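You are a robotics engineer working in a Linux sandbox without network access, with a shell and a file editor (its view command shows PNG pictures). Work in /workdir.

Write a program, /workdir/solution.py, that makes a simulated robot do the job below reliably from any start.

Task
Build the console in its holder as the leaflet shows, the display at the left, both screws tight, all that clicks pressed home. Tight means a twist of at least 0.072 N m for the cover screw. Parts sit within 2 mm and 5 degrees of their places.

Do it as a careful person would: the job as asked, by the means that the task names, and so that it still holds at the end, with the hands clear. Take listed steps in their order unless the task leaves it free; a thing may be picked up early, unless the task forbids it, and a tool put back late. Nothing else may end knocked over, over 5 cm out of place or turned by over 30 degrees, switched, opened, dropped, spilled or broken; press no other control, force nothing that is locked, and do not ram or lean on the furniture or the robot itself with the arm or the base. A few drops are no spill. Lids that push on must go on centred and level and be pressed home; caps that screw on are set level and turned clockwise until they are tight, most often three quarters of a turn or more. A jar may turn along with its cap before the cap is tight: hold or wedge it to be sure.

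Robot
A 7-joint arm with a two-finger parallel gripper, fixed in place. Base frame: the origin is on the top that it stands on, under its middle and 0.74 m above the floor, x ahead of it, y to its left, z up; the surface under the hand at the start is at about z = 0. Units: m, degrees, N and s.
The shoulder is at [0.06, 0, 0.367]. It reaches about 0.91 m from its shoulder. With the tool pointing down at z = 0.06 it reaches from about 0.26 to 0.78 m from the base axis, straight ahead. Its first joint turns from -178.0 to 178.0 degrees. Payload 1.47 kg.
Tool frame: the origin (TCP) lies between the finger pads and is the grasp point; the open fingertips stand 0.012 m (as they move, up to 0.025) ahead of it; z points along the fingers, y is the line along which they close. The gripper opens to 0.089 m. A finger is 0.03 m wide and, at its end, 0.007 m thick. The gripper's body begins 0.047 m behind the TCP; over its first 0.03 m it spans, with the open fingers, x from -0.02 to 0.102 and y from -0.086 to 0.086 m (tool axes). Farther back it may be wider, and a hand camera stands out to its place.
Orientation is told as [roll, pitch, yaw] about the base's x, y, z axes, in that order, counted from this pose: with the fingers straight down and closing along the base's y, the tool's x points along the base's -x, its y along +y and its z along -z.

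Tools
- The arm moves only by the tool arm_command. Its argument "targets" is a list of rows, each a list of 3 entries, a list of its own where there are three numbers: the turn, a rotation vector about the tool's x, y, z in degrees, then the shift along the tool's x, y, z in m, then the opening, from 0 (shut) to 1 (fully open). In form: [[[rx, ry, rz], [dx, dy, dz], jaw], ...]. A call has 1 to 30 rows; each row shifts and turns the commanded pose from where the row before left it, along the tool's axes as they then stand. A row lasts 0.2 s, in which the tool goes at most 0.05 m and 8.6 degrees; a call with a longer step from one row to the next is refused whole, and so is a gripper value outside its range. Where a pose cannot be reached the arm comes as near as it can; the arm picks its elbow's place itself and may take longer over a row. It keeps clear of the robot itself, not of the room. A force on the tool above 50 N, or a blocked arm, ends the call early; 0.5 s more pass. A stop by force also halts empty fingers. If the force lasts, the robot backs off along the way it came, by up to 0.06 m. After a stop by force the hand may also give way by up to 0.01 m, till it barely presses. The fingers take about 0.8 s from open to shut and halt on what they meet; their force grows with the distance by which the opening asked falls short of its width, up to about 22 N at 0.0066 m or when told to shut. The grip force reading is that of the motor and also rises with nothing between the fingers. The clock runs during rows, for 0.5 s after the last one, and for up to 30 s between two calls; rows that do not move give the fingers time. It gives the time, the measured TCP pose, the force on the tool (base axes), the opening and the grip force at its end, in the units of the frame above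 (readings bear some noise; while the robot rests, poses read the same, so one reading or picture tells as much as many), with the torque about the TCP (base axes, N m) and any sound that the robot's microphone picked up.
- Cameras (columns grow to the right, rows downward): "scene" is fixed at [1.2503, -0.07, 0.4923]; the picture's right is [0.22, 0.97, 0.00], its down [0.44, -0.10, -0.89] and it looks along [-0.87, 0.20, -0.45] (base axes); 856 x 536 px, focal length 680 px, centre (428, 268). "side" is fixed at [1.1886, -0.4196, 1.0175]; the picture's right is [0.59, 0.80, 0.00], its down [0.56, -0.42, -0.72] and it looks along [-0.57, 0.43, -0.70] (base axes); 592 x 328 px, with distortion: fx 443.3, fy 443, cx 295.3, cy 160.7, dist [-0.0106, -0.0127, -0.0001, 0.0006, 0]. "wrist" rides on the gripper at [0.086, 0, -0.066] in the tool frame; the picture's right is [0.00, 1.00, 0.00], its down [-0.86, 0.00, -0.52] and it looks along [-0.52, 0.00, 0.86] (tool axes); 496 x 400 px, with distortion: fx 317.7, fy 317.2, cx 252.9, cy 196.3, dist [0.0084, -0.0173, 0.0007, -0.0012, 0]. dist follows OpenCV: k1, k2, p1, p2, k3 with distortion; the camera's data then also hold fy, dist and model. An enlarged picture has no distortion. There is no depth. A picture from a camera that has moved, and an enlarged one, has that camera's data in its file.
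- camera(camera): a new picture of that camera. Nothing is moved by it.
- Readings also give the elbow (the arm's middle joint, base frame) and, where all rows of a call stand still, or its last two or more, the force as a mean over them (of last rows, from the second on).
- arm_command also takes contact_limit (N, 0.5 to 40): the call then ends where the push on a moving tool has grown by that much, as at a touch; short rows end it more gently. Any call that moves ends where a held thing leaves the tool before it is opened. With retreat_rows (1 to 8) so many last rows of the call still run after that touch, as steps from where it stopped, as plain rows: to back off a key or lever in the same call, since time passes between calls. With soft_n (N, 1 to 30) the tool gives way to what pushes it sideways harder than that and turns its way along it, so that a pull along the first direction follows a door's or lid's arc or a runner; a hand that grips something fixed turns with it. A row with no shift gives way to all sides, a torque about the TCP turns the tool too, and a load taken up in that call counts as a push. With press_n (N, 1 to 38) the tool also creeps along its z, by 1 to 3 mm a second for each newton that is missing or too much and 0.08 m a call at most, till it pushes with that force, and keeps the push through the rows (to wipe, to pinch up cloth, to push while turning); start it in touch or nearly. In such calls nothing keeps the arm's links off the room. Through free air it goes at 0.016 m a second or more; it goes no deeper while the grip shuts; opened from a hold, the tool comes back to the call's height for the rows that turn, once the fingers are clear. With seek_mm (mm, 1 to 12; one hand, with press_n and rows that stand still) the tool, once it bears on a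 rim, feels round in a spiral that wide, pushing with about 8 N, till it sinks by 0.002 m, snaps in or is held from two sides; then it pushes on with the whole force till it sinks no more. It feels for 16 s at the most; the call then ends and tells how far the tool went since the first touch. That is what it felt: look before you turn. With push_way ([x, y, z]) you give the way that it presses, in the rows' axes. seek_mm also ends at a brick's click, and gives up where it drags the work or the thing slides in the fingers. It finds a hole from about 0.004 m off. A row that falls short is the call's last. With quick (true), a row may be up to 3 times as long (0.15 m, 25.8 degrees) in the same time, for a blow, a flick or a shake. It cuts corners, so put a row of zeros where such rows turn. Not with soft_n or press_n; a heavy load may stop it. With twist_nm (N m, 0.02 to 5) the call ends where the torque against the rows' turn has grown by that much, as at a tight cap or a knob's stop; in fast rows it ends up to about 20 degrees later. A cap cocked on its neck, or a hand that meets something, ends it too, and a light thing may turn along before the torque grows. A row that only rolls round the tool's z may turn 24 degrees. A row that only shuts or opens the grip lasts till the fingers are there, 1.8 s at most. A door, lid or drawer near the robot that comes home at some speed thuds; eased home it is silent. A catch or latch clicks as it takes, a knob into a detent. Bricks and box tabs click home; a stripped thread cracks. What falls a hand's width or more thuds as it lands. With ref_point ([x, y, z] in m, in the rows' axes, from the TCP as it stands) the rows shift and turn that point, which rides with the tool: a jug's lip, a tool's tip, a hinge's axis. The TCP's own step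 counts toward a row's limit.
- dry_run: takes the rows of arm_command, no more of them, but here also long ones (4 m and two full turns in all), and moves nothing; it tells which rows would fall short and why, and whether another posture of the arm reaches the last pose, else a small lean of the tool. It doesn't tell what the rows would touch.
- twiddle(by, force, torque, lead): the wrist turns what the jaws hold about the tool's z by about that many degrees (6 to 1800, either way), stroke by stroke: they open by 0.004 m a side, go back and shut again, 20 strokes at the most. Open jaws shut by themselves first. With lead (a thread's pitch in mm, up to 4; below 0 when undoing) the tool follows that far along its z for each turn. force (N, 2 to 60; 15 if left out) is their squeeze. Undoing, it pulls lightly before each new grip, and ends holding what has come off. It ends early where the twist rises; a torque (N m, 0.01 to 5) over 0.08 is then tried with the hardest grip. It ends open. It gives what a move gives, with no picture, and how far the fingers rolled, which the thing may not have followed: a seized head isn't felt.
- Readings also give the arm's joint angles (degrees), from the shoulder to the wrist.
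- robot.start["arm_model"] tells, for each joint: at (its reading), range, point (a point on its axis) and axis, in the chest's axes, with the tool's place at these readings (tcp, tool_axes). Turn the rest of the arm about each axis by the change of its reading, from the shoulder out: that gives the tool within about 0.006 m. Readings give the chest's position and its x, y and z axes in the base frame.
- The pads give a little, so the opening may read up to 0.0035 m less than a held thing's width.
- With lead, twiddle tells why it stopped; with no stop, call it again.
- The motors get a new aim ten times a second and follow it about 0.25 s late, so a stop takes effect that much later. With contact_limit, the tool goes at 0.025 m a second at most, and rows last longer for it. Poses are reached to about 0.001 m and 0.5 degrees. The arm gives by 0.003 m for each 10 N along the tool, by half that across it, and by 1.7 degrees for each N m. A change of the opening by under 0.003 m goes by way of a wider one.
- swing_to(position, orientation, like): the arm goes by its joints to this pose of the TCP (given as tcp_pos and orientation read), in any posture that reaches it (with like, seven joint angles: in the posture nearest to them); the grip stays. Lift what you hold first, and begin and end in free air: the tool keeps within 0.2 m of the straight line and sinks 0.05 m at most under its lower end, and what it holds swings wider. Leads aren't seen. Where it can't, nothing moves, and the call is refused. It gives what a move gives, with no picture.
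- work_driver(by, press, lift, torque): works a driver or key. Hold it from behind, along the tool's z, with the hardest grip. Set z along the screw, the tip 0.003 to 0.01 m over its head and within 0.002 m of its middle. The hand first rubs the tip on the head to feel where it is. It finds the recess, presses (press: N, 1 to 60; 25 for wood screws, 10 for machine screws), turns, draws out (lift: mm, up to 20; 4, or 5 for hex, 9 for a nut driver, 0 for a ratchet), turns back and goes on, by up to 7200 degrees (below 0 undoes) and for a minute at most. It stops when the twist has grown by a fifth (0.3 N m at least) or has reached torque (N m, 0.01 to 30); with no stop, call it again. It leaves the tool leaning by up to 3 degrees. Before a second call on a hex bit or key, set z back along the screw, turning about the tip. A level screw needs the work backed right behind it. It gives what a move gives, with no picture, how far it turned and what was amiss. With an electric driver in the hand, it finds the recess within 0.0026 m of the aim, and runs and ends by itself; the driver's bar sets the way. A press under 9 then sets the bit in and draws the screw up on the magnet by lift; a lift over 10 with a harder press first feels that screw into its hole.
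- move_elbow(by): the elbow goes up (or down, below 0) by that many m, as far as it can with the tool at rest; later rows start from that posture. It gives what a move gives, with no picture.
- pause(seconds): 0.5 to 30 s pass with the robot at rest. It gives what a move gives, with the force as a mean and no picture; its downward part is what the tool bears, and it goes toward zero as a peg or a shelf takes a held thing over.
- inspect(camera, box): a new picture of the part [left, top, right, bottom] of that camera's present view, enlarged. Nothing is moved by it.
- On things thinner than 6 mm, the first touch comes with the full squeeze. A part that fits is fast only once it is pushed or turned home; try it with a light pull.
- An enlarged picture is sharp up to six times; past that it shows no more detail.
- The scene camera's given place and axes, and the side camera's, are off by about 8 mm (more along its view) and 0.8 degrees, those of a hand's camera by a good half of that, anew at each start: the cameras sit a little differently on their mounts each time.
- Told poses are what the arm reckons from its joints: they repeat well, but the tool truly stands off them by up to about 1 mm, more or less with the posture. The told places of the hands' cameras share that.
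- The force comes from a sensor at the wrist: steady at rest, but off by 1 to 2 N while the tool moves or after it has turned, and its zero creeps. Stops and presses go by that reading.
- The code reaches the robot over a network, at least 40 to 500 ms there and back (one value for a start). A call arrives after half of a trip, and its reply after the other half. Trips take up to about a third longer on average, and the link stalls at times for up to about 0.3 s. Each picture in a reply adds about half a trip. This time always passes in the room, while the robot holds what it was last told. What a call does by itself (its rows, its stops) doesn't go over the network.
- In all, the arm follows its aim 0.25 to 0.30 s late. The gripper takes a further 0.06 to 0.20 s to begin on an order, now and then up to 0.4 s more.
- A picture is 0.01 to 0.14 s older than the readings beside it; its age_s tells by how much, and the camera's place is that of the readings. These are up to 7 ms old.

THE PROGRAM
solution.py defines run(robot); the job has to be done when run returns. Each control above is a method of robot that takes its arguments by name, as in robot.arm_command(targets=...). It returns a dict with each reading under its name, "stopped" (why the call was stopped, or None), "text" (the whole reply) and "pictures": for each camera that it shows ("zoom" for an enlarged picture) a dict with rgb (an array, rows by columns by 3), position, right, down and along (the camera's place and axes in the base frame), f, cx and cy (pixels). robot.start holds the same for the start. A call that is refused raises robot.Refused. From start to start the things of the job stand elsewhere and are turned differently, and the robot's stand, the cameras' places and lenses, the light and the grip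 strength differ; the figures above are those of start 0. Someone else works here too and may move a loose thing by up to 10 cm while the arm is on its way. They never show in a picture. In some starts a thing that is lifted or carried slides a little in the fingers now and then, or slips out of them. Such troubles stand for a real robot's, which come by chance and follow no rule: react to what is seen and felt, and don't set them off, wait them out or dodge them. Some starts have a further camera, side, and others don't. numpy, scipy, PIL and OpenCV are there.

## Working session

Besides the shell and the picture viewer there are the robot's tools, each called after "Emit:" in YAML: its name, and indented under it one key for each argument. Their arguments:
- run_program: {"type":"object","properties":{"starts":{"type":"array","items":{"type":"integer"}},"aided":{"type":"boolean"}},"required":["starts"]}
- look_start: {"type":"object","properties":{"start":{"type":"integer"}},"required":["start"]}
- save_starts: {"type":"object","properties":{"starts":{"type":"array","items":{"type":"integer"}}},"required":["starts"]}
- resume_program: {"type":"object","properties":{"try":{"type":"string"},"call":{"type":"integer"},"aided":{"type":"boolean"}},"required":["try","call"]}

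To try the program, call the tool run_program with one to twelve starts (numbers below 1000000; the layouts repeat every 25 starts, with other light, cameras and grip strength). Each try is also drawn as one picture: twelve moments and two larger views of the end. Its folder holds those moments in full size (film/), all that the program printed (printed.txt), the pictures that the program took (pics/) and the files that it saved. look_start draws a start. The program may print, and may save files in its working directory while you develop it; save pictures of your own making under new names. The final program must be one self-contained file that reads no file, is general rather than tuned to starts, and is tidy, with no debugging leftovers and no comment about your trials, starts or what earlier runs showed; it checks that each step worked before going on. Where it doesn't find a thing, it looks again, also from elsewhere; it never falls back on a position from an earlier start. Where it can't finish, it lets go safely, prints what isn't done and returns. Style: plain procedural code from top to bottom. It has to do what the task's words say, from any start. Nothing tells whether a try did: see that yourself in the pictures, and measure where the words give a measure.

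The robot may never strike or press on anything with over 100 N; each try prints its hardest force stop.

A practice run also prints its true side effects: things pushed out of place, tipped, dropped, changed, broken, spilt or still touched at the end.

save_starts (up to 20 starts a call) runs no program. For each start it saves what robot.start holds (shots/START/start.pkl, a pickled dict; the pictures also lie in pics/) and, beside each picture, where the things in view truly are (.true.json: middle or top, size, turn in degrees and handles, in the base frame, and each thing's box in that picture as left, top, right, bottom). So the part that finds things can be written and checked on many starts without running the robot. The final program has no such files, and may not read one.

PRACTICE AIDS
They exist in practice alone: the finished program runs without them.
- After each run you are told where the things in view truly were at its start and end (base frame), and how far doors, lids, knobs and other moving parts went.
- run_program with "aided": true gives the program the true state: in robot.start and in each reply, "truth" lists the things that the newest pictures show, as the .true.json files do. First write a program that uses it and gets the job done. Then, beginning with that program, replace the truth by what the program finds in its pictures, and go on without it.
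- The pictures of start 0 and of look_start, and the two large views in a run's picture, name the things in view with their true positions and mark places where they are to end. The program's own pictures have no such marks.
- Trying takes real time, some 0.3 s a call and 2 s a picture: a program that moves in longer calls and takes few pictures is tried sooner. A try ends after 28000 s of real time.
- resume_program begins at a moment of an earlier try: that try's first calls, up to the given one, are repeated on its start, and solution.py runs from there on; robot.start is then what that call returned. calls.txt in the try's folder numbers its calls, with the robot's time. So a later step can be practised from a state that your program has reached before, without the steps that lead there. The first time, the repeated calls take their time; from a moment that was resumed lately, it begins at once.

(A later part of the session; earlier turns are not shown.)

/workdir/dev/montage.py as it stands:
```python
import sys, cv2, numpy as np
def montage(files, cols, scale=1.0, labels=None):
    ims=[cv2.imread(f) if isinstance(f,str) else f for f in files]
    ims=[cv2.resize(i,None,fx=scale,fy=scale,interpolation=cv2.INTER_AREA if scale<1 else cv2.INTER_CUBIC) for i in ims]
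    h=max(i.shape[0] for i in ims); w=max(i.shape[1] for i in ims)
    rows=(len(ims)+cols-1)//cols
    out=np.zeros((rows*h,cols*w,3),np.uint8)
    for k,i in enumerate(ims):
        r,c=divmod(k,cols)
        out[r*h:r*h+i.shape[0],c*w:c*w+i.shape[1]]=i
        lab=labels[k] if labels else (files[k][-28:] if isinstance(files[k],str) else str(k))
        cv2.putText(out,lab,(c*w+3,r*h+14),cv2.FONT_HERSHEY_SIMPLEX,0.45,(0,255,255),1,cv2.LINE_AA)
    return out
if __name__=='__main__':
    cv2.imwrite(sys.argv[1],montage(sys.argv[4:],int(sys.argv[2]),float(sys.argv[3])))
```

View /workdir/view/m1.jpg

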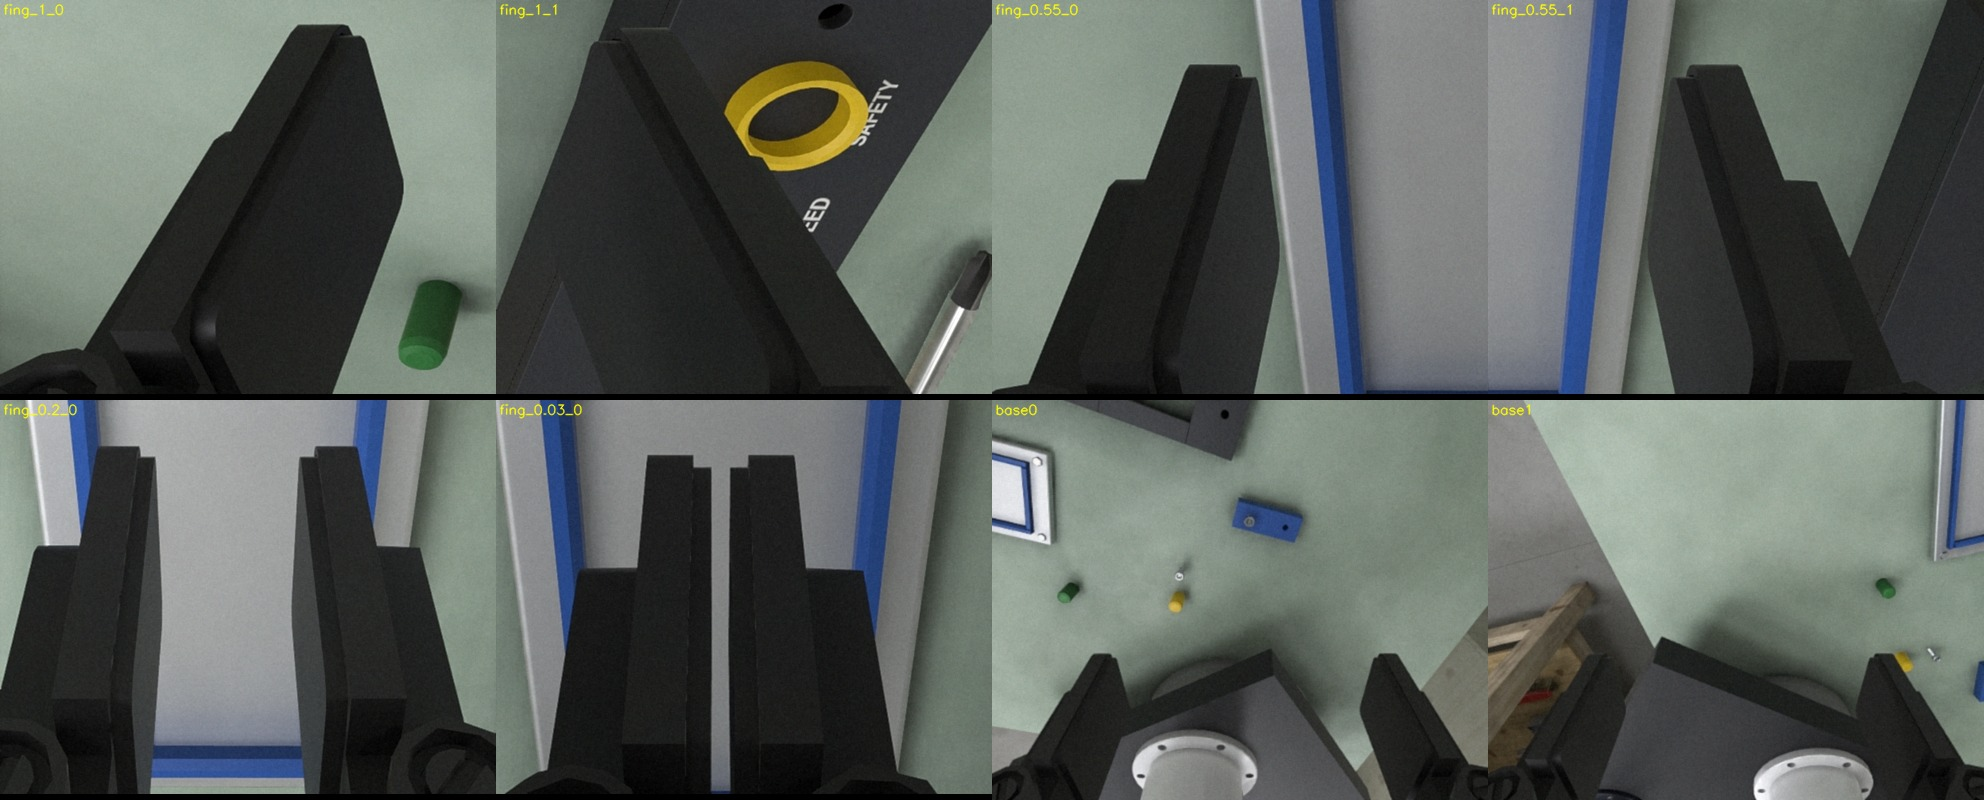

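```bash
cd /workdir && ls -la . src dev runs view | head -120 && cat src/a_head.py src/b_shape.py src/d_fit.py
```

```text
.:
total 44
drwxr-xr-x  9 agent agent 4096 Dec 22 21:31 .
drwxr-xr-x 22 root  root  4096 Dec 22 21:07 ..
drwxr-xr-x  2 agent agent 4096 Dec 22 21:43 dev
drwxr-xr-x  2 agent agent 4096 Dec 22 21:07 pics
drwxr-xr-x  9 agent agent 4096 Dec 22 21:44 runs
drwxr-xr-x 42 agent agent 4096 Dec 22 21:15 shots
-rw-r--r--  1 agent agent 6457 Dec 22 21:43 solution.py
drwxr-xr-x  2 agent agent 4096 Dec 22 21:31 src
drwxr-xr-x  3 agent agent 4096 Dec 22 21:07 start0
drwxr-xr-x  2 agent agent 4096 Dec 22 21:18 view

dev:
total 68
drwxr-xr-x 2 agent agent 4096 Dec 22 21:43 .
drwxr-xr-x 9 agent agent 4096 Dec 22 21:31 ..
-rw-r--r-- 1 agent agent 1084 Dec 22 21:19 e1.py
-rw-r--r-- 1 agent agent 1400 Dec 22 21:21 e2.py
-rw-r--r-- 1 agent agent 2612 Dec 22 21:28 e3.py
-rw-r--r-- 1 agent agent 2039 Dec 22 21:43 e4.py
-rw-r--r-- 1 agent agent 4418 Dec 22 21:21 lib0.py
-rw-r--r-- 1 agent agent  844 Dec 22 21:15 montage.py
-rw-r--r-- 1 agent agent 3400 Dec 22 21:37 pm.py
-rw-r--r-- 1 agent agent  481 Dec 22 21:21 showlog.py
-rw-r--r-- 1 agent agent  870 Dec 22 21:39 t1.py
-rw-r--r-- 1 agent agent 2412 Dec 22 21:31 t2.py
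-rw-r--r-- 1 agent agent 1415 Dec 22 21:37 t3.py
-rw-r--r-- 1 agent agent 1386 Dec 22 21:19 top.py
-rw-r--r-- 1 agent agent 4725 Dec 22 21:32 vis.py

runs:
total 36
drwxr-xr-x 9 agent agent 4096 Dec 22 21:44 .
drwxr-xr-x 9 agent agent 4096 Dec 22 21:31 ..
drwxr-xr-x 4 agent agent 4096 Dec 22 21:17 003_start3
drwxr-xr-x 4 agent agent 4096 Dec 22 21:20 004_start3
drwxr-xr-x 4 agent agent 4096 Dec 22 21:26 005_start8
drwxr-xr-x 4 agent agent 4096 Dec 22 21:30 006_start3
drwxr-xr-x 4 agent agent 4096 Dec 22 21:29 006_start8
drwxr-xr-x 4 agent agent 4096 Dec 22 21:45 007_start3
drwxr-xr-x 4 agent agent 4096 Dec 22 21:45 007_start8

src:
total 28
drwxr-xr-x 2 agent agent  4096 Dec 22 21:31 .
drwxr-xr-x 9 agent agent  4096 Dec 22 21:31 ..
-rw-r--r-- 1 agent agent  1454 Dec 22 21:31 a_head.py
-rw-r--r-- 1 agent agent  2055 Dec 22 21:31 b_shape.py
-rw-r--r-- 1 agent agent 10655 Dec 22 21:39 d_fit.py

view:
total 1048
drwxr-xr-x 2 agent agent   4096 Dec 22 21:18 .
drwxr-xr-x 9 agent agent   4096 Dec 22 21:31 ..
-rw-r--r-- 1 agent agent 273525 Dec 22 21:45 m1.jpg
-rw-r--r-- 1 agent agent 198887 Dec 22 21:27 m2.jpg
-rw-r--r-- 1 agent agent 586745 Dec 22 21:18 m3.jpg
"""Builds the console in its holder, step by step as the leaflet shows.

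Lengths are in millimetres and angles in degrees. A pose is a 4 x 4 matrix. A part's own
frame has its origin in the middle of its foot, with x along the console, toward its right.
"""
import cv2
import numpy as np
from scipy.spatial.transform import Rotation


# ---------------------------------------------------------------- poses

def shift(x=0.0, y=0.0, z=0.0):
    pose = np.eye(4)
    pose[:3, 3] = x, y, z
    return pose


def turn(x=0.0, y=0.0, z=0.0):
    pose = np.eye(4)
    pose[:3, :3] = cv2.Rodrigues(np.radians([float(x), float(y), float(z)]))[0]
    return pose


def upright(x, y, z=0.0, yaw=0.0):
    return shift(x, y, z) @ turn(z=yaw)


def inverse(pose):
    back = np.eye(4)
    back[:3, :3] = pose[:3, :3].T
    back[:3, 3] = -pose[:3, :3].T @ pose[:3, 3]
    return back


def apply(pose, points):
    return np.asarray(points, float) @ pose[:3, :3].T + pose[:3, 3]


def from_six(six):
    return shift(*six[:3]) @ turn(*six[3:])


def to_six(pose):
    return np.r_[pose[:3, 3], Rotation.from_matrix(pose[:3, :3]).as_rotvec(degrees=True)]


def yaw_of(pose):
    return np.degrees(np.arctan2(pose[1, 0], pose[0, 0]))


def tilt_of(pose):
    return np.degrees(np.arccos(np.clip(pose[2, 2], -1, 1)))


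def wrap(angle, period=360.0):
    return (angle + period / 2) % period - period / 2


def length(vector):
    return np.linalg.norm(vector, axis=-1)


# ---------------------------------------------------------------- shapes
# A shape is a list of items: edges that show in a picture ("edge"), round posts whose
# flanks show ("post"), and convex solids that hide what is behind them ("solid").

def line(a, b, gap=1.5):
    a, b = np.array(a, float), np.array(b, float)
    count = max(2, int(round(length(b - a) / gap)))
    points = a + np.outer((np.arange(count) + 0.5) / count, b - a)
    return [("edge", points, np.tile((b - a) / length(b - a), (count, 1)))]


def rectangle(x, y, z, long, wide, gap=1.5):
    corners = [(x + i * long / 2, y + j * wide / 2, z) for i, j in ((-1, -1), (1, -1), (1, 1), (-1, 1))]
    return sum((line(corners[i - 1], corners[i], gap) for i in range(4)), [])


def circle(x, y, z, radius, count=32):
    angle = (np.arange(count) + 0.5) * 2 * np.pi / count
    cos, sin = np.cos(angle), np.sin(angle)
    return [("edge", np.c_[x + radius * cos, y + radius * sin, z + 0 * cos], np.c_[-sin, cos, 0 * cos])]


def solid_box(x, y, low, high, long, wide):
    limits = [x + long / 2, y + wide / 2, high, long / 2 - x, wide / 2 - y, -low]
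    return [("solid", np.r_[np.eye(3), -np.eye(3)], np.array(limits, float))]


def solid_round(x, y, low, high, radius):
    angle = np.arange(20) * np.pi / 10
    normals = np.r_[np.c_[np.cos(angle), np.sin(angle), 0 * angle], [[0, 0, 1], [0, 0, -1]]]
    return [("solid", normals, np.r_[normals[:20] @ [x, y, 0] + 0.987 * radius, high, -low])]


def block(x, y, low, high, long, wide, gap=1.5):
    items = rectangle(x, y, low, long, wide, gap) + rectangle(x, y, high, long, wide, gap)
    for i, j in ((-1, -1), (1, -1), (1, 1), (-1, 1)):
        items += line((x + i * long / 2, y + j * wide / 2, low), (x + i * long / 2, y + j * wide / 2, high), gap)
    return items + solid_box(x, y, low, high, long, wide)


def post(x, y, low, high, radius, count=8):
    heights = low + (high - low) * (np.arange(count) + 0.5) / count
    return [("post", np.array([x, y, radius], float), heights)] + solid_round(x, y, low, high, radius)


# ---------------------------------------------------------------- fitting shapes to pictures

def make_view(picture):
    """A picture without distortion, with its camera's pose as it was told."""
    rgb, f, fy = picture["rgb"], picture["f"], picture.get("fy", picture["f"])
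    centre = np.array([picture["cx"], picture["cy"]]) - 0.5
    if np.any(picture.get("dist", 0)):
        lens = np.array([[f, 0, centre[0]], [0, fy, centre[1]], [0, 0, 1]])
        maps = cv2.initUndistortRectifyMap(lens, np.array(picture["dist"], float), None, lens,
                                           rgb.shape[1::-1], cv2.CV_32FC1)
        rgb = cv2.remap(rgb, *maps, cv2.INTER_CUBIC, borderMode=cv2.BORDER_REPLICATE)
    pose = shift(*1000 * np.array(picture["position"]))
    pose[:3, :3] = Rotation.from_matrix(np.c_[picture["right"], picture["down"], picture["along"]]).as_matrix()
    return {"rgb": rgb, "light": rgb.astype(np.float32), "f": np.array([f, fy]),
            "centre": centre, "told": pose, "pose": pose, "hiders": []}


def pixels(view, points):
    local = (np.asarray(points, float) - view["pose"][:3, 3]) @ view["pose"][:3, :3]
    return view["centre"] + view["f"] * local[..., :2] / np.maximum(local[..., 2:], 1.0)


def on_level(view, uv, height):
    """Where the rays through these pixels meet a level plane."""
    flat = (np.asarray(uv, float) - view["centre"]) / view["f"]
    rays = np.concatenate([flat, np.ones_like(flat[..., :1])], -1) @ view["pose"][:3, :3].T
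    eye = view["pose"][:3, 3]
    return eye + rays * (height - eye[2]) / np.minimum(rays[..., 2:], -1e-3)


def inside(view, uv, margin=2):
    rows, columns = view["rgb"].shape[:2]
    return np.all((uv > margin) & (uv < np.array([columns, rows]) - 1 - margin), -1)


def sample(image, uv):
    uv = np.asarray(uv, np.float32)
    grid = uv.reshape(len(uv), -1, 2)
    values = cv2.remap(image, grid[..., 0], grid[..., 1], cv2.INTER_LINEAR, borderMode=cv2.BORDER_REPLICATE)
    return values.reshape(uv.shape[:-1] + image.shape[2:])


def hidden(points, eye, things):
    """Which points lie behind a solid of these (shape, pose) pairs, seen from the eye."""
    covered = np.zeros(len(points), bool)
    for shape, pose in things:
        back = inverse(pose)
        local = apply(back, points)
        rays = apply(back, eye) - local
        for kind, normals, limits in shape:
            if kind == "solid":
                rate = rays @ normals.T + 1e-9
                cut = (limits - 0.12 - local @ normals.T) / rate
                covered |= np.where(rate < 0, cut, 0).max(1, initial=0) < np.where(rate > 0, cut, 1).min(1, initial=1)
    return covered


def outline(shape, pose, view, others=()):
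    """Points on the edges that the view can show, and the edges' directions, in the shape's frame."""
    eye = apply(inverse(pose), view["pose"][:3, 3])
    points, ways = [], []
    for kind, first, second in shape:
        if kind == "edge":
            points.append(first)
            ways.append(second)
        elif kind == "post" and length(eye[:2] - first[:2]) > 1.5 * first[2]:
            toward = eye[:2] - first[:2]
            for side in (-1, 1):
                angle = np.arctan2(toward[1], toward[0]) + side * np.arccos(first[2] / length(toward))
                flank = first[:2] + first[2] * np.array([np.cos(angle), np.sin(angle)])
                points.append(np.c_[np.tile(flank, (len(second), 1)), second])
                ways.append(np.tile([0.0, 0.0, 1.0], (len(second), 1)))
    points, ways = np.concatenate(points), np.concatenate(ways)
    keep = inside(view, pixels(view, apply(pose, points)), 4)
    keep &= np.abs(np.sum(ways * (eye - points), 1)) < 0.985 * length(eye - points)
    points, ways = points[keep], ways[keep]
    keep = ~hidden(apply(pose, points), view["pose"][:3, 3], [(shape, pose), *view["hiders"], *others])
    return points[keep], ways[keep]


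def drawn(view, pose, points, ways):
    """The pixels of edge points, and the edges' normals in the picture."""
    uv = pixels(view, apply(pose, points))
    along = pixels(view, apply(pose, points + 0.1 * ways)) - uv
    return uv, along[:, ::-1] * [1, -1] / (length(along)[:, None] + 1e-12)


def nearest_edges(view, uv, normals, reach):
    """How far along each normal the likeliest edge lies (pixels), and how clear it is (0 to 1)."""
    steps = np.arange(-np.ceil(reach) - 2, np.ceil(reach) + 2.1, 0.5)
    sideways = (normals[:, ::-1] * [1, -1])[:, None, None] * np.array([-2.0, -1.0, 0.0, 1.0, 2.0])[:, None]
    profile = sample(view["light"], uv[:, None, None] + normals[:, None, None] * steps[:, None, None] + sideways).mean(2)
    slope = length(profile[:, 4:] + profile[:, 3:-1] - profile[:, 1:-3] - profile[:, :-4]) / 3
    before, middle, after, steps = slope[:, :-2], slope[:, 1:-1], slope[:, 2:], steps[3:-3]
    contrast = middle / (profile[:, 3:-3].mean(2) + 40)
    clear = contrast ** 2 / (contrast ** 2 + 0.025 ** 2)
    merit = (middle >= before) * (middle > after) * clear * contrast ** 0.3 * np.exp(-(steps / reach) ** 2)
    best = np.arange(len(uv)), merit.argmax(1)
    bend = np.minimum(before[best] - 2 * middle[best] + after[best], -1e-9)
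    found = merit[best] > 0
    return (steps[best[1]] + 0.25 * (before[best] - after[best]) / bend) * found, clear[best] * found


def pixel_rates(view, pose, points, frame):
    """How the points' pixels move as the shape shifts along, and turns about, the frame's axes."""
    local = apply(inverse(frame) @ pose, points)
    uv = pixels(view, apply(frame, local))
    return np.stack([(pixels(view, apply(frame @ from_six(0.01 * unit), local)) - uv) / 0.01
                     for unit in np.eye(6)], -1)


def scale_at(view, point):
    """Pixels to the millimetre at a point."""
    return view["f"][0] / max(1.0, (point - view["pose"][:3, 3]) @ view["pose"][:3, 2])


def refine(shape, pose, views, spread, frame=None, reach=0.8, others=(), expected=None):
    """Draws a shape onto the nearest edges of the views.

    spread tells how far it may be from the expected pose along and about the frame's axes.
    Returns the pose and the share of its outline that lies on edges.
    """
    frame = pose if frame is None else frame
    stiffness = 1 / np.maximum(np.array(spread, float), 1e-4) ** 2
    expected = pose if expected is None else expected
    share, seen = 0.0, []
    for index, narrowing in enumerate((1, 1, 0.7, 0.5, 0.35, 0.25, 0.2, 0.2)):
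        if index in (0, 3):
            seen = [(view, *outline(shape, pose, view, others)) for view in views]
            seen = [entry for entry in seen if len(entry[1]) >= 8]
            if not seen:
                return pose, 0.0
        matrix = np.diag(stiffness)
        pull = -stiffness * to_six(inverse(frame) @ pose @ inverse(expected) @ frame)
        hits = []
        for view, points, ways in seen:
            uv, normals = drawn(view, pose, points, ways)
            scale = scale_at(view, apply(pose, points.mean(0)))
            width = max(1.6, 0.16 * scale, reach * narrowing * scale)
            offset, clear = nearest_edges(view, uv, normals, width)
            rates = np.einsum("ni,nij->nj", normals, pixel_rates(view, pose, points, frame))
            weight = clear * np.maximum(0, 1 - (offset / (1.1 * width)) ** 2) ** 2 / (0.8 + 0.06 * scale) ** 2
            matrix += rates.T @ (rates * weight[:, None])
            pull += rates.T @ (offset * weight)
            hits.append((np.abs(offset) < max(0.9, 0.14 * scale)) * np.minimum(1, 1.6 * clear))
        pose = frame @ from_six(np.linalg.solve(matrix, pull)) @ inverse(frame) @ pose
        share = np.concatenate(hits).mean()
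    return pose, share


def edge_maps(view, shrink):
    """How clear an edge is at each pixel of the shrunk picture, for each of twelve directions."""
    if ("maps", shrink) not in view:
        tone = np.log(view["light"] + 40)
        tone = cv2.resize(tone, None, fx=1 / shrink, fy=1 / shrink, interpolation=cv2.INTER_AREA)
        tone = cv2.GaussianBlur(tone, (0, 0), 0.6)
        tone -= 0.8 * cv2.GaussianBlur(tone, (0, 0), 3.0)
        du, dv = cv2.Sobel(tone, -1, 1, 0, scale=0.125), cv2.Sobel(tone, -1, 0, 1, scale=0.125)
        uu, uv, vv = (du * du).sum(2), (du * dv).sum(2), (dv * dv).sum(2)
        floor = 0.02 ** 2 + 0.5 * cv2.GaussianBlur(uu + vv, (0, 0), 2.0)
        maps = []
        for angle in np.arange(12) * np.pi / 12:
            cos, sin = float(np.cos(angle)), float(np.sin(angle))
            power = uu * cos * cos + 2 * uv * cos * sin + vv * sin * sin
            clear = cv2.GaussianBlur(power / (power + floor) * (power / (uu + vv + 1e-9)) ** 4, (0, 0), 0.7)
            maps.append(np.pad(clear, 1))
        view["maps", shrink] = np.array(maps)
    return view["maps", shrink]


def search(shape, poses, view, spans, frame=None, others=(), grain=0.5):
    """Tries each pose at every shift within the spans along the frame's axes; gives the best and its merit."""
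    axes = np.eye(4) if frame is None else frame
    best = poses[0], 0.0
    for pose in poses:
        points, ways = outline(shape, pose, view, others)
        if len(points) < 8:
            continue
        thinned = np.linspace(0, len(points) - 1, min(len(points), 240)).astype(int)
        points, ways = points[thinned], ways[thinned]
        scale = scale_at(view, apply(pose, points.mean(0)))
        shrink = int(np.clip(round(grain * scale), 1, 8))
        step = shrink / scale
        maps = edge_maps(view, shrink)
        grid = np.meshgrid(*[np.arange(-int(span / step), int(span / step) + 1) * step for span in spans])
        shifts = np.stack(grid, -1).reshape(-1, 3).astype(np.float32)
        uv, normals = drawn(view, pose, points, ways)
        direction = np.round(np.arctan2(normals[:, 1], normals[:, 0]) * 12 / np.pi).astype(int) % 12
        local = apply(inverse(view["pose"]) @ pose, points).astype(np.float32)
        moves = (shifts @ (view["pose"][:3, :3].T @ axes[:3, :3]).T).astype(np.float32)
        origin, f = (view["centre"] + 0.5) / shrink + 1, view["f"] / shrink
        merit = np.zeros(len(shifts), np.float32)
        for point, layer in zip(local, direction):
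            depth = moves[:, 2] + point[2]
            column = np.clip(origin[0] + f[0] * (moves[:, 0] + point[0]) / depth, 0, maps.shape[2] - 1)
            row = np.clip(origin[1] + f[1] * (moves[:, 1] + point[1]) / depth, 0, maps.shape[1] - 1)
            merit += maps[layer][row.astype(int), column.astype(int)]
        merit /= len(points) + 10
        if merit.max() > best[1]:
            best = shift(*axes[:3, :3] @ shifts[merit.argmax()]) @ pose, float(merit.max())
    return best
```

```bash
cd /workdir && cat dev/lib0.py && cat dev/vis.py && cat dev/pm.py
```

```text
import numpy as np, cv2, pickle, time
from scipy.spatial.transform import Rotation as Rot
DOWN=np.diag([-1.,1.,-1.])
LOG=[]
class S: pass
def rz(a): return Rot.from_euler('z',a,degrees=True).as_matrix()
def ry(a): return Rot.from_euler('y',a,degrees=True).as_matrix()
def rx(a): return Rot.from_euler('x',a,degrees=True).as_matrix()
def Rof(r): return Rot.from_euler('xyz',r['orientation'],degrees=True).as_matrix()@DOWN
def rpy(R): return Rot.from_matrix(R@DOWN.T).as_euler('xyz',degrees=True)
def init(robot):
    S.robot=robot; S.r=robot.start; S.p=np.array(S.r['tcp_pos']); S.R=Rof(S.r); S.jaw=min(1,S.r['width']/0.0888)
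def show(tag,r):
    if tag in('go','swing') and not r['stopped'] and not getattr(S,'loud',0): return
    print(tag,'t',r.get('time'),r.get('tcp_pos'),r.get('orientation'),'F',r.get('force'),'T',r.get('wrist_torque'),'w',r.get('width'),r.get('finger_force'),'q',r.get('joint angles'),'STOP' if r['stopped'] else '',r['stopped'] or '', {k:v for k,v in r.items() if k not in ('time','tcp_pos','orientation','force','wrist_torque','width','finger_force','joint angles','stopped','text','pictures','elbow','chest position','chest axes','truth')})
def rows_to(p,R,jaw,step=0.04,ang=8):
    rv=Rot.from_matrix(S.R.T@R).as_rotvec(degrees=True); d=np.array(p)-S.p
    n=max(1,int(np.ceil(max(np.linalg.norm(d)/step,np.linalg.norm(rv)/ang))))
    rows=[];Rc=S.R.copy(); dR=Rot.from_rotvec(rv/n,degrees=True).as_matrix()
    for i in range(n):
        rows.append([(rv/n).tolist(),(Rc.T@d/n).tolist(),jaw]); Rc=Rc@dR
    return rows
def go(p=None,R=None,jaw=None,step=0.04,ang=8,tag='go',**kw):
    p=S.p if p is None else np.array(p,float); R=S.R if R is None else R; jaw=S.jaw if jaw is None else jaw
    rows=rows_to(p,R,jaw,step,ang)
    for i in range(0,len(rows),30):
        r=S.robot.arm_command(targets=rows[i:i+30],**kw)
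        if r['stopped']: break
    S.r=r;S.jaw=jaw
    if r['stopped'] or kw: S.p=np.array(r['tcp_pos']);S.R=Rof(r)
    else: S.p=p;S.R=R
    show(tag,r); return r
def swing(p,R,like=None):
    kw={} if like is None else {'like':[float(x) for x in like]}
    r=S.robot.swing_to(position=[float(x) for x in p],orientation=rpy(R).tolist(),**kw)
    S.r=r;S.p=np.array(p,float);S.R=R; show('swing',r); return r
def snap(tag,cam='wrist',box=None):
    r=S.robot.camera(camera=cam) if box is None else S.robot.inspect(camera=cam,box=[int(round(b)) for b in box])
    p=r['pictures']['zoom' if box is not None else cam]
    LOG.append(dict(tag=tag,cam=cam,box=box,pic=p,state={k:v for k,v in S.r.items() if k not in('pictures','text')},truth=r.get('truth')))
    return p
def project(p,P):
    d=np.asarray(P)-p['position']; x=d@p['right'];y=d@p['down'];z=d@p['along']
    return np.stack([p['cx']+p['f']*x/z,p['cy']+p.get('fy',p['f'])*y/z],-1)
def dump(): pickle.dump(LOG,open('log.pkl','wb'))
def rodr(a,t):
    K=np.array([[0,-a[2],a[1]],[a[2],0,-a[0]],[-a[1],a[0],0]]); return np.eye(3)+np.sin(t)*K+(1-np.cos(t))*K@K
def fk(q):
    m=S.robot.start['arm_model'] if not hasattr(S,'m') else S.m
    R=np.eye(3);t=np.array([0,0,0.367]);P=[];A=[]
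    for i in range(7):
        a=np.array(m['axis'][i]);a/=np.linalg.norm(a);p=np.array(m['point'][i])
        P.append(R@p+t);A.append(R@a)
        Q=rodr(a,np.radians(q[i]-m['at'][i])); t=t+R@(p-Q@p);R=R@Q
    return R@np.array(m['tcp'])+t,R@np.array(m['tool_axes']).T,np.array(P),np.array(A)
def ik(p,R,q=None):
    if q is None:
        a=np.degrees(np.arctan2(p[1],p[0]-0.06)); yaw=rpy(R)[2]
        q=np.array([a,20,0,120,0,40,(a-yaw+180+180)%360-180.])
    q=np.array(q,float)
    for i in range(100):
        c,Q,P,A=fk(q)
        e=np.r_[p-c,0.3*Rot.from_matrix(R@Q.T).as_rotvec()]
        if np.linalg.norm(e)<1e-5: return q
        J=np.r_[np.cross(A,c-P).T,0.3*A.T]; J[:,2]=0
        d=np.degrees(J.T@np.linalg.solve(J@J.T+1e-4*np.eye(6),e)); q+=d*min(1,15/np.abs(d).max())
    return None
CAM=np.array([0.086,0,-0.066])
def zoom_on(tag,P,half):
    w=S.robot.start['pictures']['wrist']; R0=Rof(S.robot.start); Q=Rof(S.r)@R0.T
    c=dict(w); c['position']=np.array(S.r['tcp_pos'])+Q@(w['position']-S.robot.start['tcp_pos'])
    for k in('right','down','along'): c[k]=Q@w[k]
    u,v=project(c,P); h=half*c['f']/((P-c['position'])@c['along'])
    return snap(tag,'wrist',[max(0,u-h*1.24),max(0,v-h),min(496,u+h*1.24),min(400,v+h)])
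def truth(name,k=0):
    return [t for t in S.robot.start['truth'] if t['name']==name][k]
import sys,pickle,glob,re,time
sys.path.insert(0,'/workdir/dev')
from montage import montage
for f in ('a_head','b_shape','d_fit'): exec(open(f'/workdir/src/{f}.py').read())
np.set_printoptions(precision=2,suppress=True,linewidth=170)
DOWN=np.diag([-1.,1,-1,1])
def tcp_of(r):
    T=shift(*1000*np.array(r['tcp_pos'])); T[:3,:3]=Rotation.from_euler('xyz',r['orientation'],degrees=True).as_matrix(); return T@DOWN
def load(run,pat,cam='wrist'):
    out=[]
    for l in pickle.load(open(sorted(glob.glob(f'/workdir/runs/{run}*'))[-1]+'/log.pkl','rb')):
        if l['cam']==cam and re.search(pat,l['tag']):
            v=make_view(l['pic']); v['tag']=l['tag']; v['tcp']=tcp_of(l['state']); v['state']=l['state']; v['truth']=l['truth']; out.append(v)
    return out
def overlay(view,things,k=2,gamma=0.7,others=()):
    im=cv2.resize((255*(view['rgb'][:,:,::-1]/255.)**gamma).astype(np.uint8),None,fx=k,fy=k,interpolation=cv2.INTER_CUBIC)
    for i,(shape,pose) in enumerate(things):
        P,W=outline(shape,pose,view,others)
        if len(P)==0: continue
        uv,n=drawn(view,pose,P,W)
        for p in uv: cv2.circle(im,tuple(int(round(x*16)) for x in (p+0.5)*k-0.5),14,[(0,0,255),(0,255,255),(255,0,255)][i%3],-1,cv2.LINE_AA,4)
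    return im
def ortho(view,frame,z,x0,x1,y0,y1,k=8,gamma=0.6):
    X,Y=np.meshgrid(np.arange(x0,x1,1/k),np.arange(y1,y0,-1/k))
    im=sample(view['rgb'][:,:,::-1].copy(),pixels(view,apply(frame,np.stack([X,Y,0*X+z],-1))))
    im=(255*(im/255.)**gamma).astype(np.uint8)
    for x in range(int(np.ceil(x0/5))*5,int(x1),5):
        for y in range(int(np.ceil(y0/5))*5,int(y1),5): cv2.circle(im,(int((x-x0)*k),int((y1-y)*k)),1,(0,0,255),-1)
        if x%10==0: cv2.putText(im,str(x),(int((x-x0)*k)-10,im.shape[0]-3),0,0.4,(0,255,255))
    for y in range(int(np.ceil(y0/10))*10,int(y1),10): cv2.putText(im,str(y),(0,int((y1-y)*k)+4),0,0.4,(0,255,255))
    return im
def save(ims,cols,scale=1,name='m1',labels=None): cv2.imwrite(f'/workdir/view/{name}.jpg',montage(ims,cols,scale,labels),[1,90])
def all_points(shape,pose,view):
    eye=apply(inverse(pose),view['pose'][:3,3]); P=[];W=[]
    for kind,a,b in shape:
        if kind=='edge': P.append(a);W.append(b)
        elif kind=='post':
            t=eye[:2]-a[:2]
            for s in(-1,1):
                an=np.arctan2(t[1],t[0])+s*np.arccos(min(1,a[2]/length(t)))
                P.append(np.c_[np.tile(a[:2]+a[2]*np.array([np.cos(an),np.sin(an)]),(len(b),1)),b]);W.append(np.tile([0,0,1.],(len(b),1)))
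    return np.concatenate(P),np.concatenate(W)
_line=line
def bundle(build,x0,sig,reaches,verbose=True):
    """build(x dict)-> list of (shape,pose,view)"""
    global line
    counts=[];ctr=[0]
    def line(a,b,gap=1.5):
        L=length(np.array(b,float)-np.array(a,float))
        if ctr[0]>=len(counts): counts.append(max(2,int(round(L/gap))))
        n=counts[ctr[0]];ctr[0]+=1
        return _line(a,b,L/n)
    keys=list(x0); x=np.array([x0[k] for k in keys],float); xp=x.copy(); s=np.array([sig.get(k,sig['*']) for k in keys])
    def B(x):
        ctr[0]=0; return build(dict(zip(keys,x)))
    for reach in reaches:
        obs=[];J=[];r=[];w=[]
        for shape,pose,view in B(x):
            P,W=all_points(shape,pose,view); eye=apply(inverse(pose),view['pose'][:3,3])
            k=inside(view,pixels(view,apply(pose,P)),5)&~hidden(apply(pose,P),view['pose'][:3,3],[(shape,pose)]+view['hiders'])&(np.abs(np.sum(W*(eye-P),1))<0.985*length(eye-P))
            if k.sum()<3: obs.append(None); continue
            uv,n=drawn(view,pose,P[k],W[k]); sc=scale_at(view,apply(pose,P[k].mean(0))); wd=max(1.6,reach*sc)
            o,c=nearest_edges(view,uv,n,wd); obs.append((k,uv,n,sc)); r.append(o/sc); w.append(c*np.maximum(0,1-(o/1.1/wd)**2)**2)
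        for i in range(len(x)):
            d=x.copy();d[i]+=0.01
            J.append(np.concatenate([((pixels(view,apply(pose,all_points(shape,pose,view)[0][o[0]]))-o[1])*o[2]).sum(1)/o[3]/0.01 for (shape,pose,view),o in zip(B(d),obs) if o is not None]))
        J=np.array(J).T;r=np.concatenate(r);w0=np.concatenate(w);w=w0/0.2**2
        H=J.T@(J*w[:,None])+np.diag(1/s**2)
        x=x+np.linalg.solve(H,J.T@(w*r)-(x-xp)/s**2)
    sd=np.sqrt(np.diag(np.linalg.inv(H)))
    line=_line
    if verbose: print('rms %.3f inl %.2f'%(np.sqrt((w*r*r).sum()/w.sum()),w0.mean()),' '.join(f'{k}={v:.2f}'+(f'(±{e:.1f})' if e>0.15 else '') for k,v,e in zip(keys,x,sd) if not k.startswith('_')))
    return dict(zip(keys,x))
D8=from_six([-0.34,0.52,-4.16,-0.16,0.13,-0.05])
def part8(name):
    V=load('005',name+'_[0-9]')
    for v in V: v['pose']=v['told']@D8
    t=[t for t in V[0]['truth'] if t['name']==name][0]
    return V,upright(1000*t['centre'][0],1000*t['centre'][1],0,t['yaw'])
exec(open('/workdir/dev/vis.py').read())
MOUNT=shift(86.3,0,-66.1); a=np.arcsin(0.5167); MOUNT[:3,:3]=np.c_[[0,1,0],[-np.cos(a),0,-np.sin(a)],[-np.sin(a),0,np.cos(a)]]
def shell(p):
    L,W,t,h,c,cz=p['L'],p['W'],p['t'],p['h'],p['c'],p['cz']
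    s=rectangle(0,0,0,L,W)+rectangle(0,0,h-cz,L,W)+rectangle(0,0,h,L-2*c,W-2*c)+rectangle(0,0,h,L-2*t,W-2*t)+solid_box(0,0,0,2,L,W)
    for i in(-1,1):
        s+=solid_box(i*(L-t)/2,0,0,h-cz,t,W)+solid_box(0,i*(W-t)/2,0,h-cz,L,t)+solid_box(i*(L-t-c)/2,0,0,h,t-c,W-2*c)+solid_box(0,i*(W-t-c)/2,0,h,L-2*c,t-c)
        s+=block(i*p['bx'],0,p['fl'],p['bz'],p['bl'],p['bw'])+circle(i*p['bx'],0,p['bz'],p['br'])
    for k in 'abcd':
        x=p['p'+k]; s+=rectangle(x,0,p['rz'],p['rl'],p['rw'])+post(x,p['py'],p['rz'],p['pz']-2,p['pr'])+circle(x,p['py'],p['pz'],p['pr2'],16)
    s+=circle(p['qx'],0,p['qz'],p['qo'])+circle(p['qx'],0,p['qz'],p['qi'])
    return s
def cover(p):
    h=p['h']; s=block(0,0,0,h,p['L'],p['W'])+rectangle(p['wx'],0,h,p['wl'],p['ww'])
    for k in 'abc': s+=circle(p['b'+k],0,h,p['br'])
    s+=circle(p['kx'],0,h,p['kr'])+circle(p['sx'],0,h,p['sr'])+circle(-p['sx'],0,h,p['sr'])
    s+=circle(p['tx'],0,p['tz'],p['to'])+circle(p['tx'],0,p['tz'],p['ti'])+circle(p['tx'],0,h,p['to'])+solid_round(p['tx'],0,h,p['tz'],p['to'])
    return s
def key(p):
    s=rectangle(0,0,p['t'],p['L'],p['W'])+circle(-p['hx'],p['hy'],p['t'],p['hr'])+circle(p['hx'],p['hy'],p['t'],p['hr'])
    for k in 'abc': x=p['s'+k]; s+=block(x,0,p['t'],p['sz'],p['sw'],p['sw'])+post(x,0,p['sz'],p['tz']-1.5,p['tr'])+circle(x,0,p['sz'],p['tr'],16)+circle(x,0,p['tz'],p['tr2'],16)
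    x=p['kx']; s+=block(x,0,p['t'],p['kz'],p['kw'],p['kw'])+post(x,0,p['kz'],p['az']-1.5,p['ar'],16)+circle(x,0,p['az'],p['ar2'],16)
    return s
def disp(p):
    return rectangle(0,0,p['t'],p['L'],p['W'])+circle(-p['hx'],p['hy'],p['t'],p['hr'])+circle(p['hx'],p['hy'],p['t'],p['hr'])+block(p['dx'],p['dy'],p['t'],p['dz'],p['dl'],p['dw'])
def button(p): return post(0,0,0,p['z1'],p['r'])+circle(0,0,0,p['r'])+circle(0,0,p['z1'],p['r'])+circle(0,0,p['z2'],p['r2'])+circle(0,0,p['z3'],p['r3'])+solid_round(0,0,0,p['z2'],p['r2'])
def knob(p): return post(0,0,0,p['z1'],p['r'])+circle(0,0,0,p['r'],100)+circle(0,0,p['z2'],p['r2'],100)
def tag(p): return post(0,0,0,p['z1'],p['r'])+circle(0,0,0,p['r'])+circle(0,0,p['z1'],p['r'])+block(0,0,p['z1'],p['z2'],p['l'],p['w'])
def window(p): return [i for i in block(0,0,0,p['z1'],p['l'],p['w'])+block(0,0,p['z1'],p['z2'],p['L'],p['W']) if i[0]=='edge']
J=[('console shell',shell,dict(L=270,W=52,t=2.5,h=13,c=1.2,cz=1.5,bx=124,fl=3,bz=26,bl=12,bw=24,br=3.2,pa=-110,pb=-29.5,pc=-12.3,pd=81.3,py=13,rz=6,rl=8,rw=38,pz=13,pr=2,pr2=1.1,qx=102,qz=8,qo=9,qi=7.7)),
('console cover',cover,dict(L=277,W=59,h=20,wx=-68.5,wl=65,ww=28,ba=1,bb=21.5,bc=42,br=8,kx=69,kr=4.5,sx=124,sr=3.1,tx=102,tz=25,to=12,ti=10.3)),
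('key board',key,dict(t=1.6,L=104,W=40,hx=46.7,hy=13,hr=2.7,sa=-35.5,sb=-14.5,sc=6,sz=8,sw=12,tz=15,tr=2.5,tr2=1.5,kx=32.5,kz=12,kw=14,az=33,ar=3,ar2=2)),
('display board',disp,dict(t=1.6,L=90,W=40,hx=40,hy=13,hr=2.7,dx=0,dy=0,dz=17,dl=60,dw=24)),
('red button',button,dict(r=7,z1=18.5,z2=20.3,r2=6.2,z3=21,r3=4)),
('beeper',button,dict(r=6.7,z1=15,z2=16,r2=6.2,z3=16,r3=1.2)),
('speed knob',knob,dict(r=11.8,z1=15,z2=16,r2=11.3)),
('safety tag',tag,dict(r=9,z1=7,z2=24,l=18,w=5)),
('display window',window,dict(l=64,w=27,z1=3,z2=10,L=72,W=34))]
```

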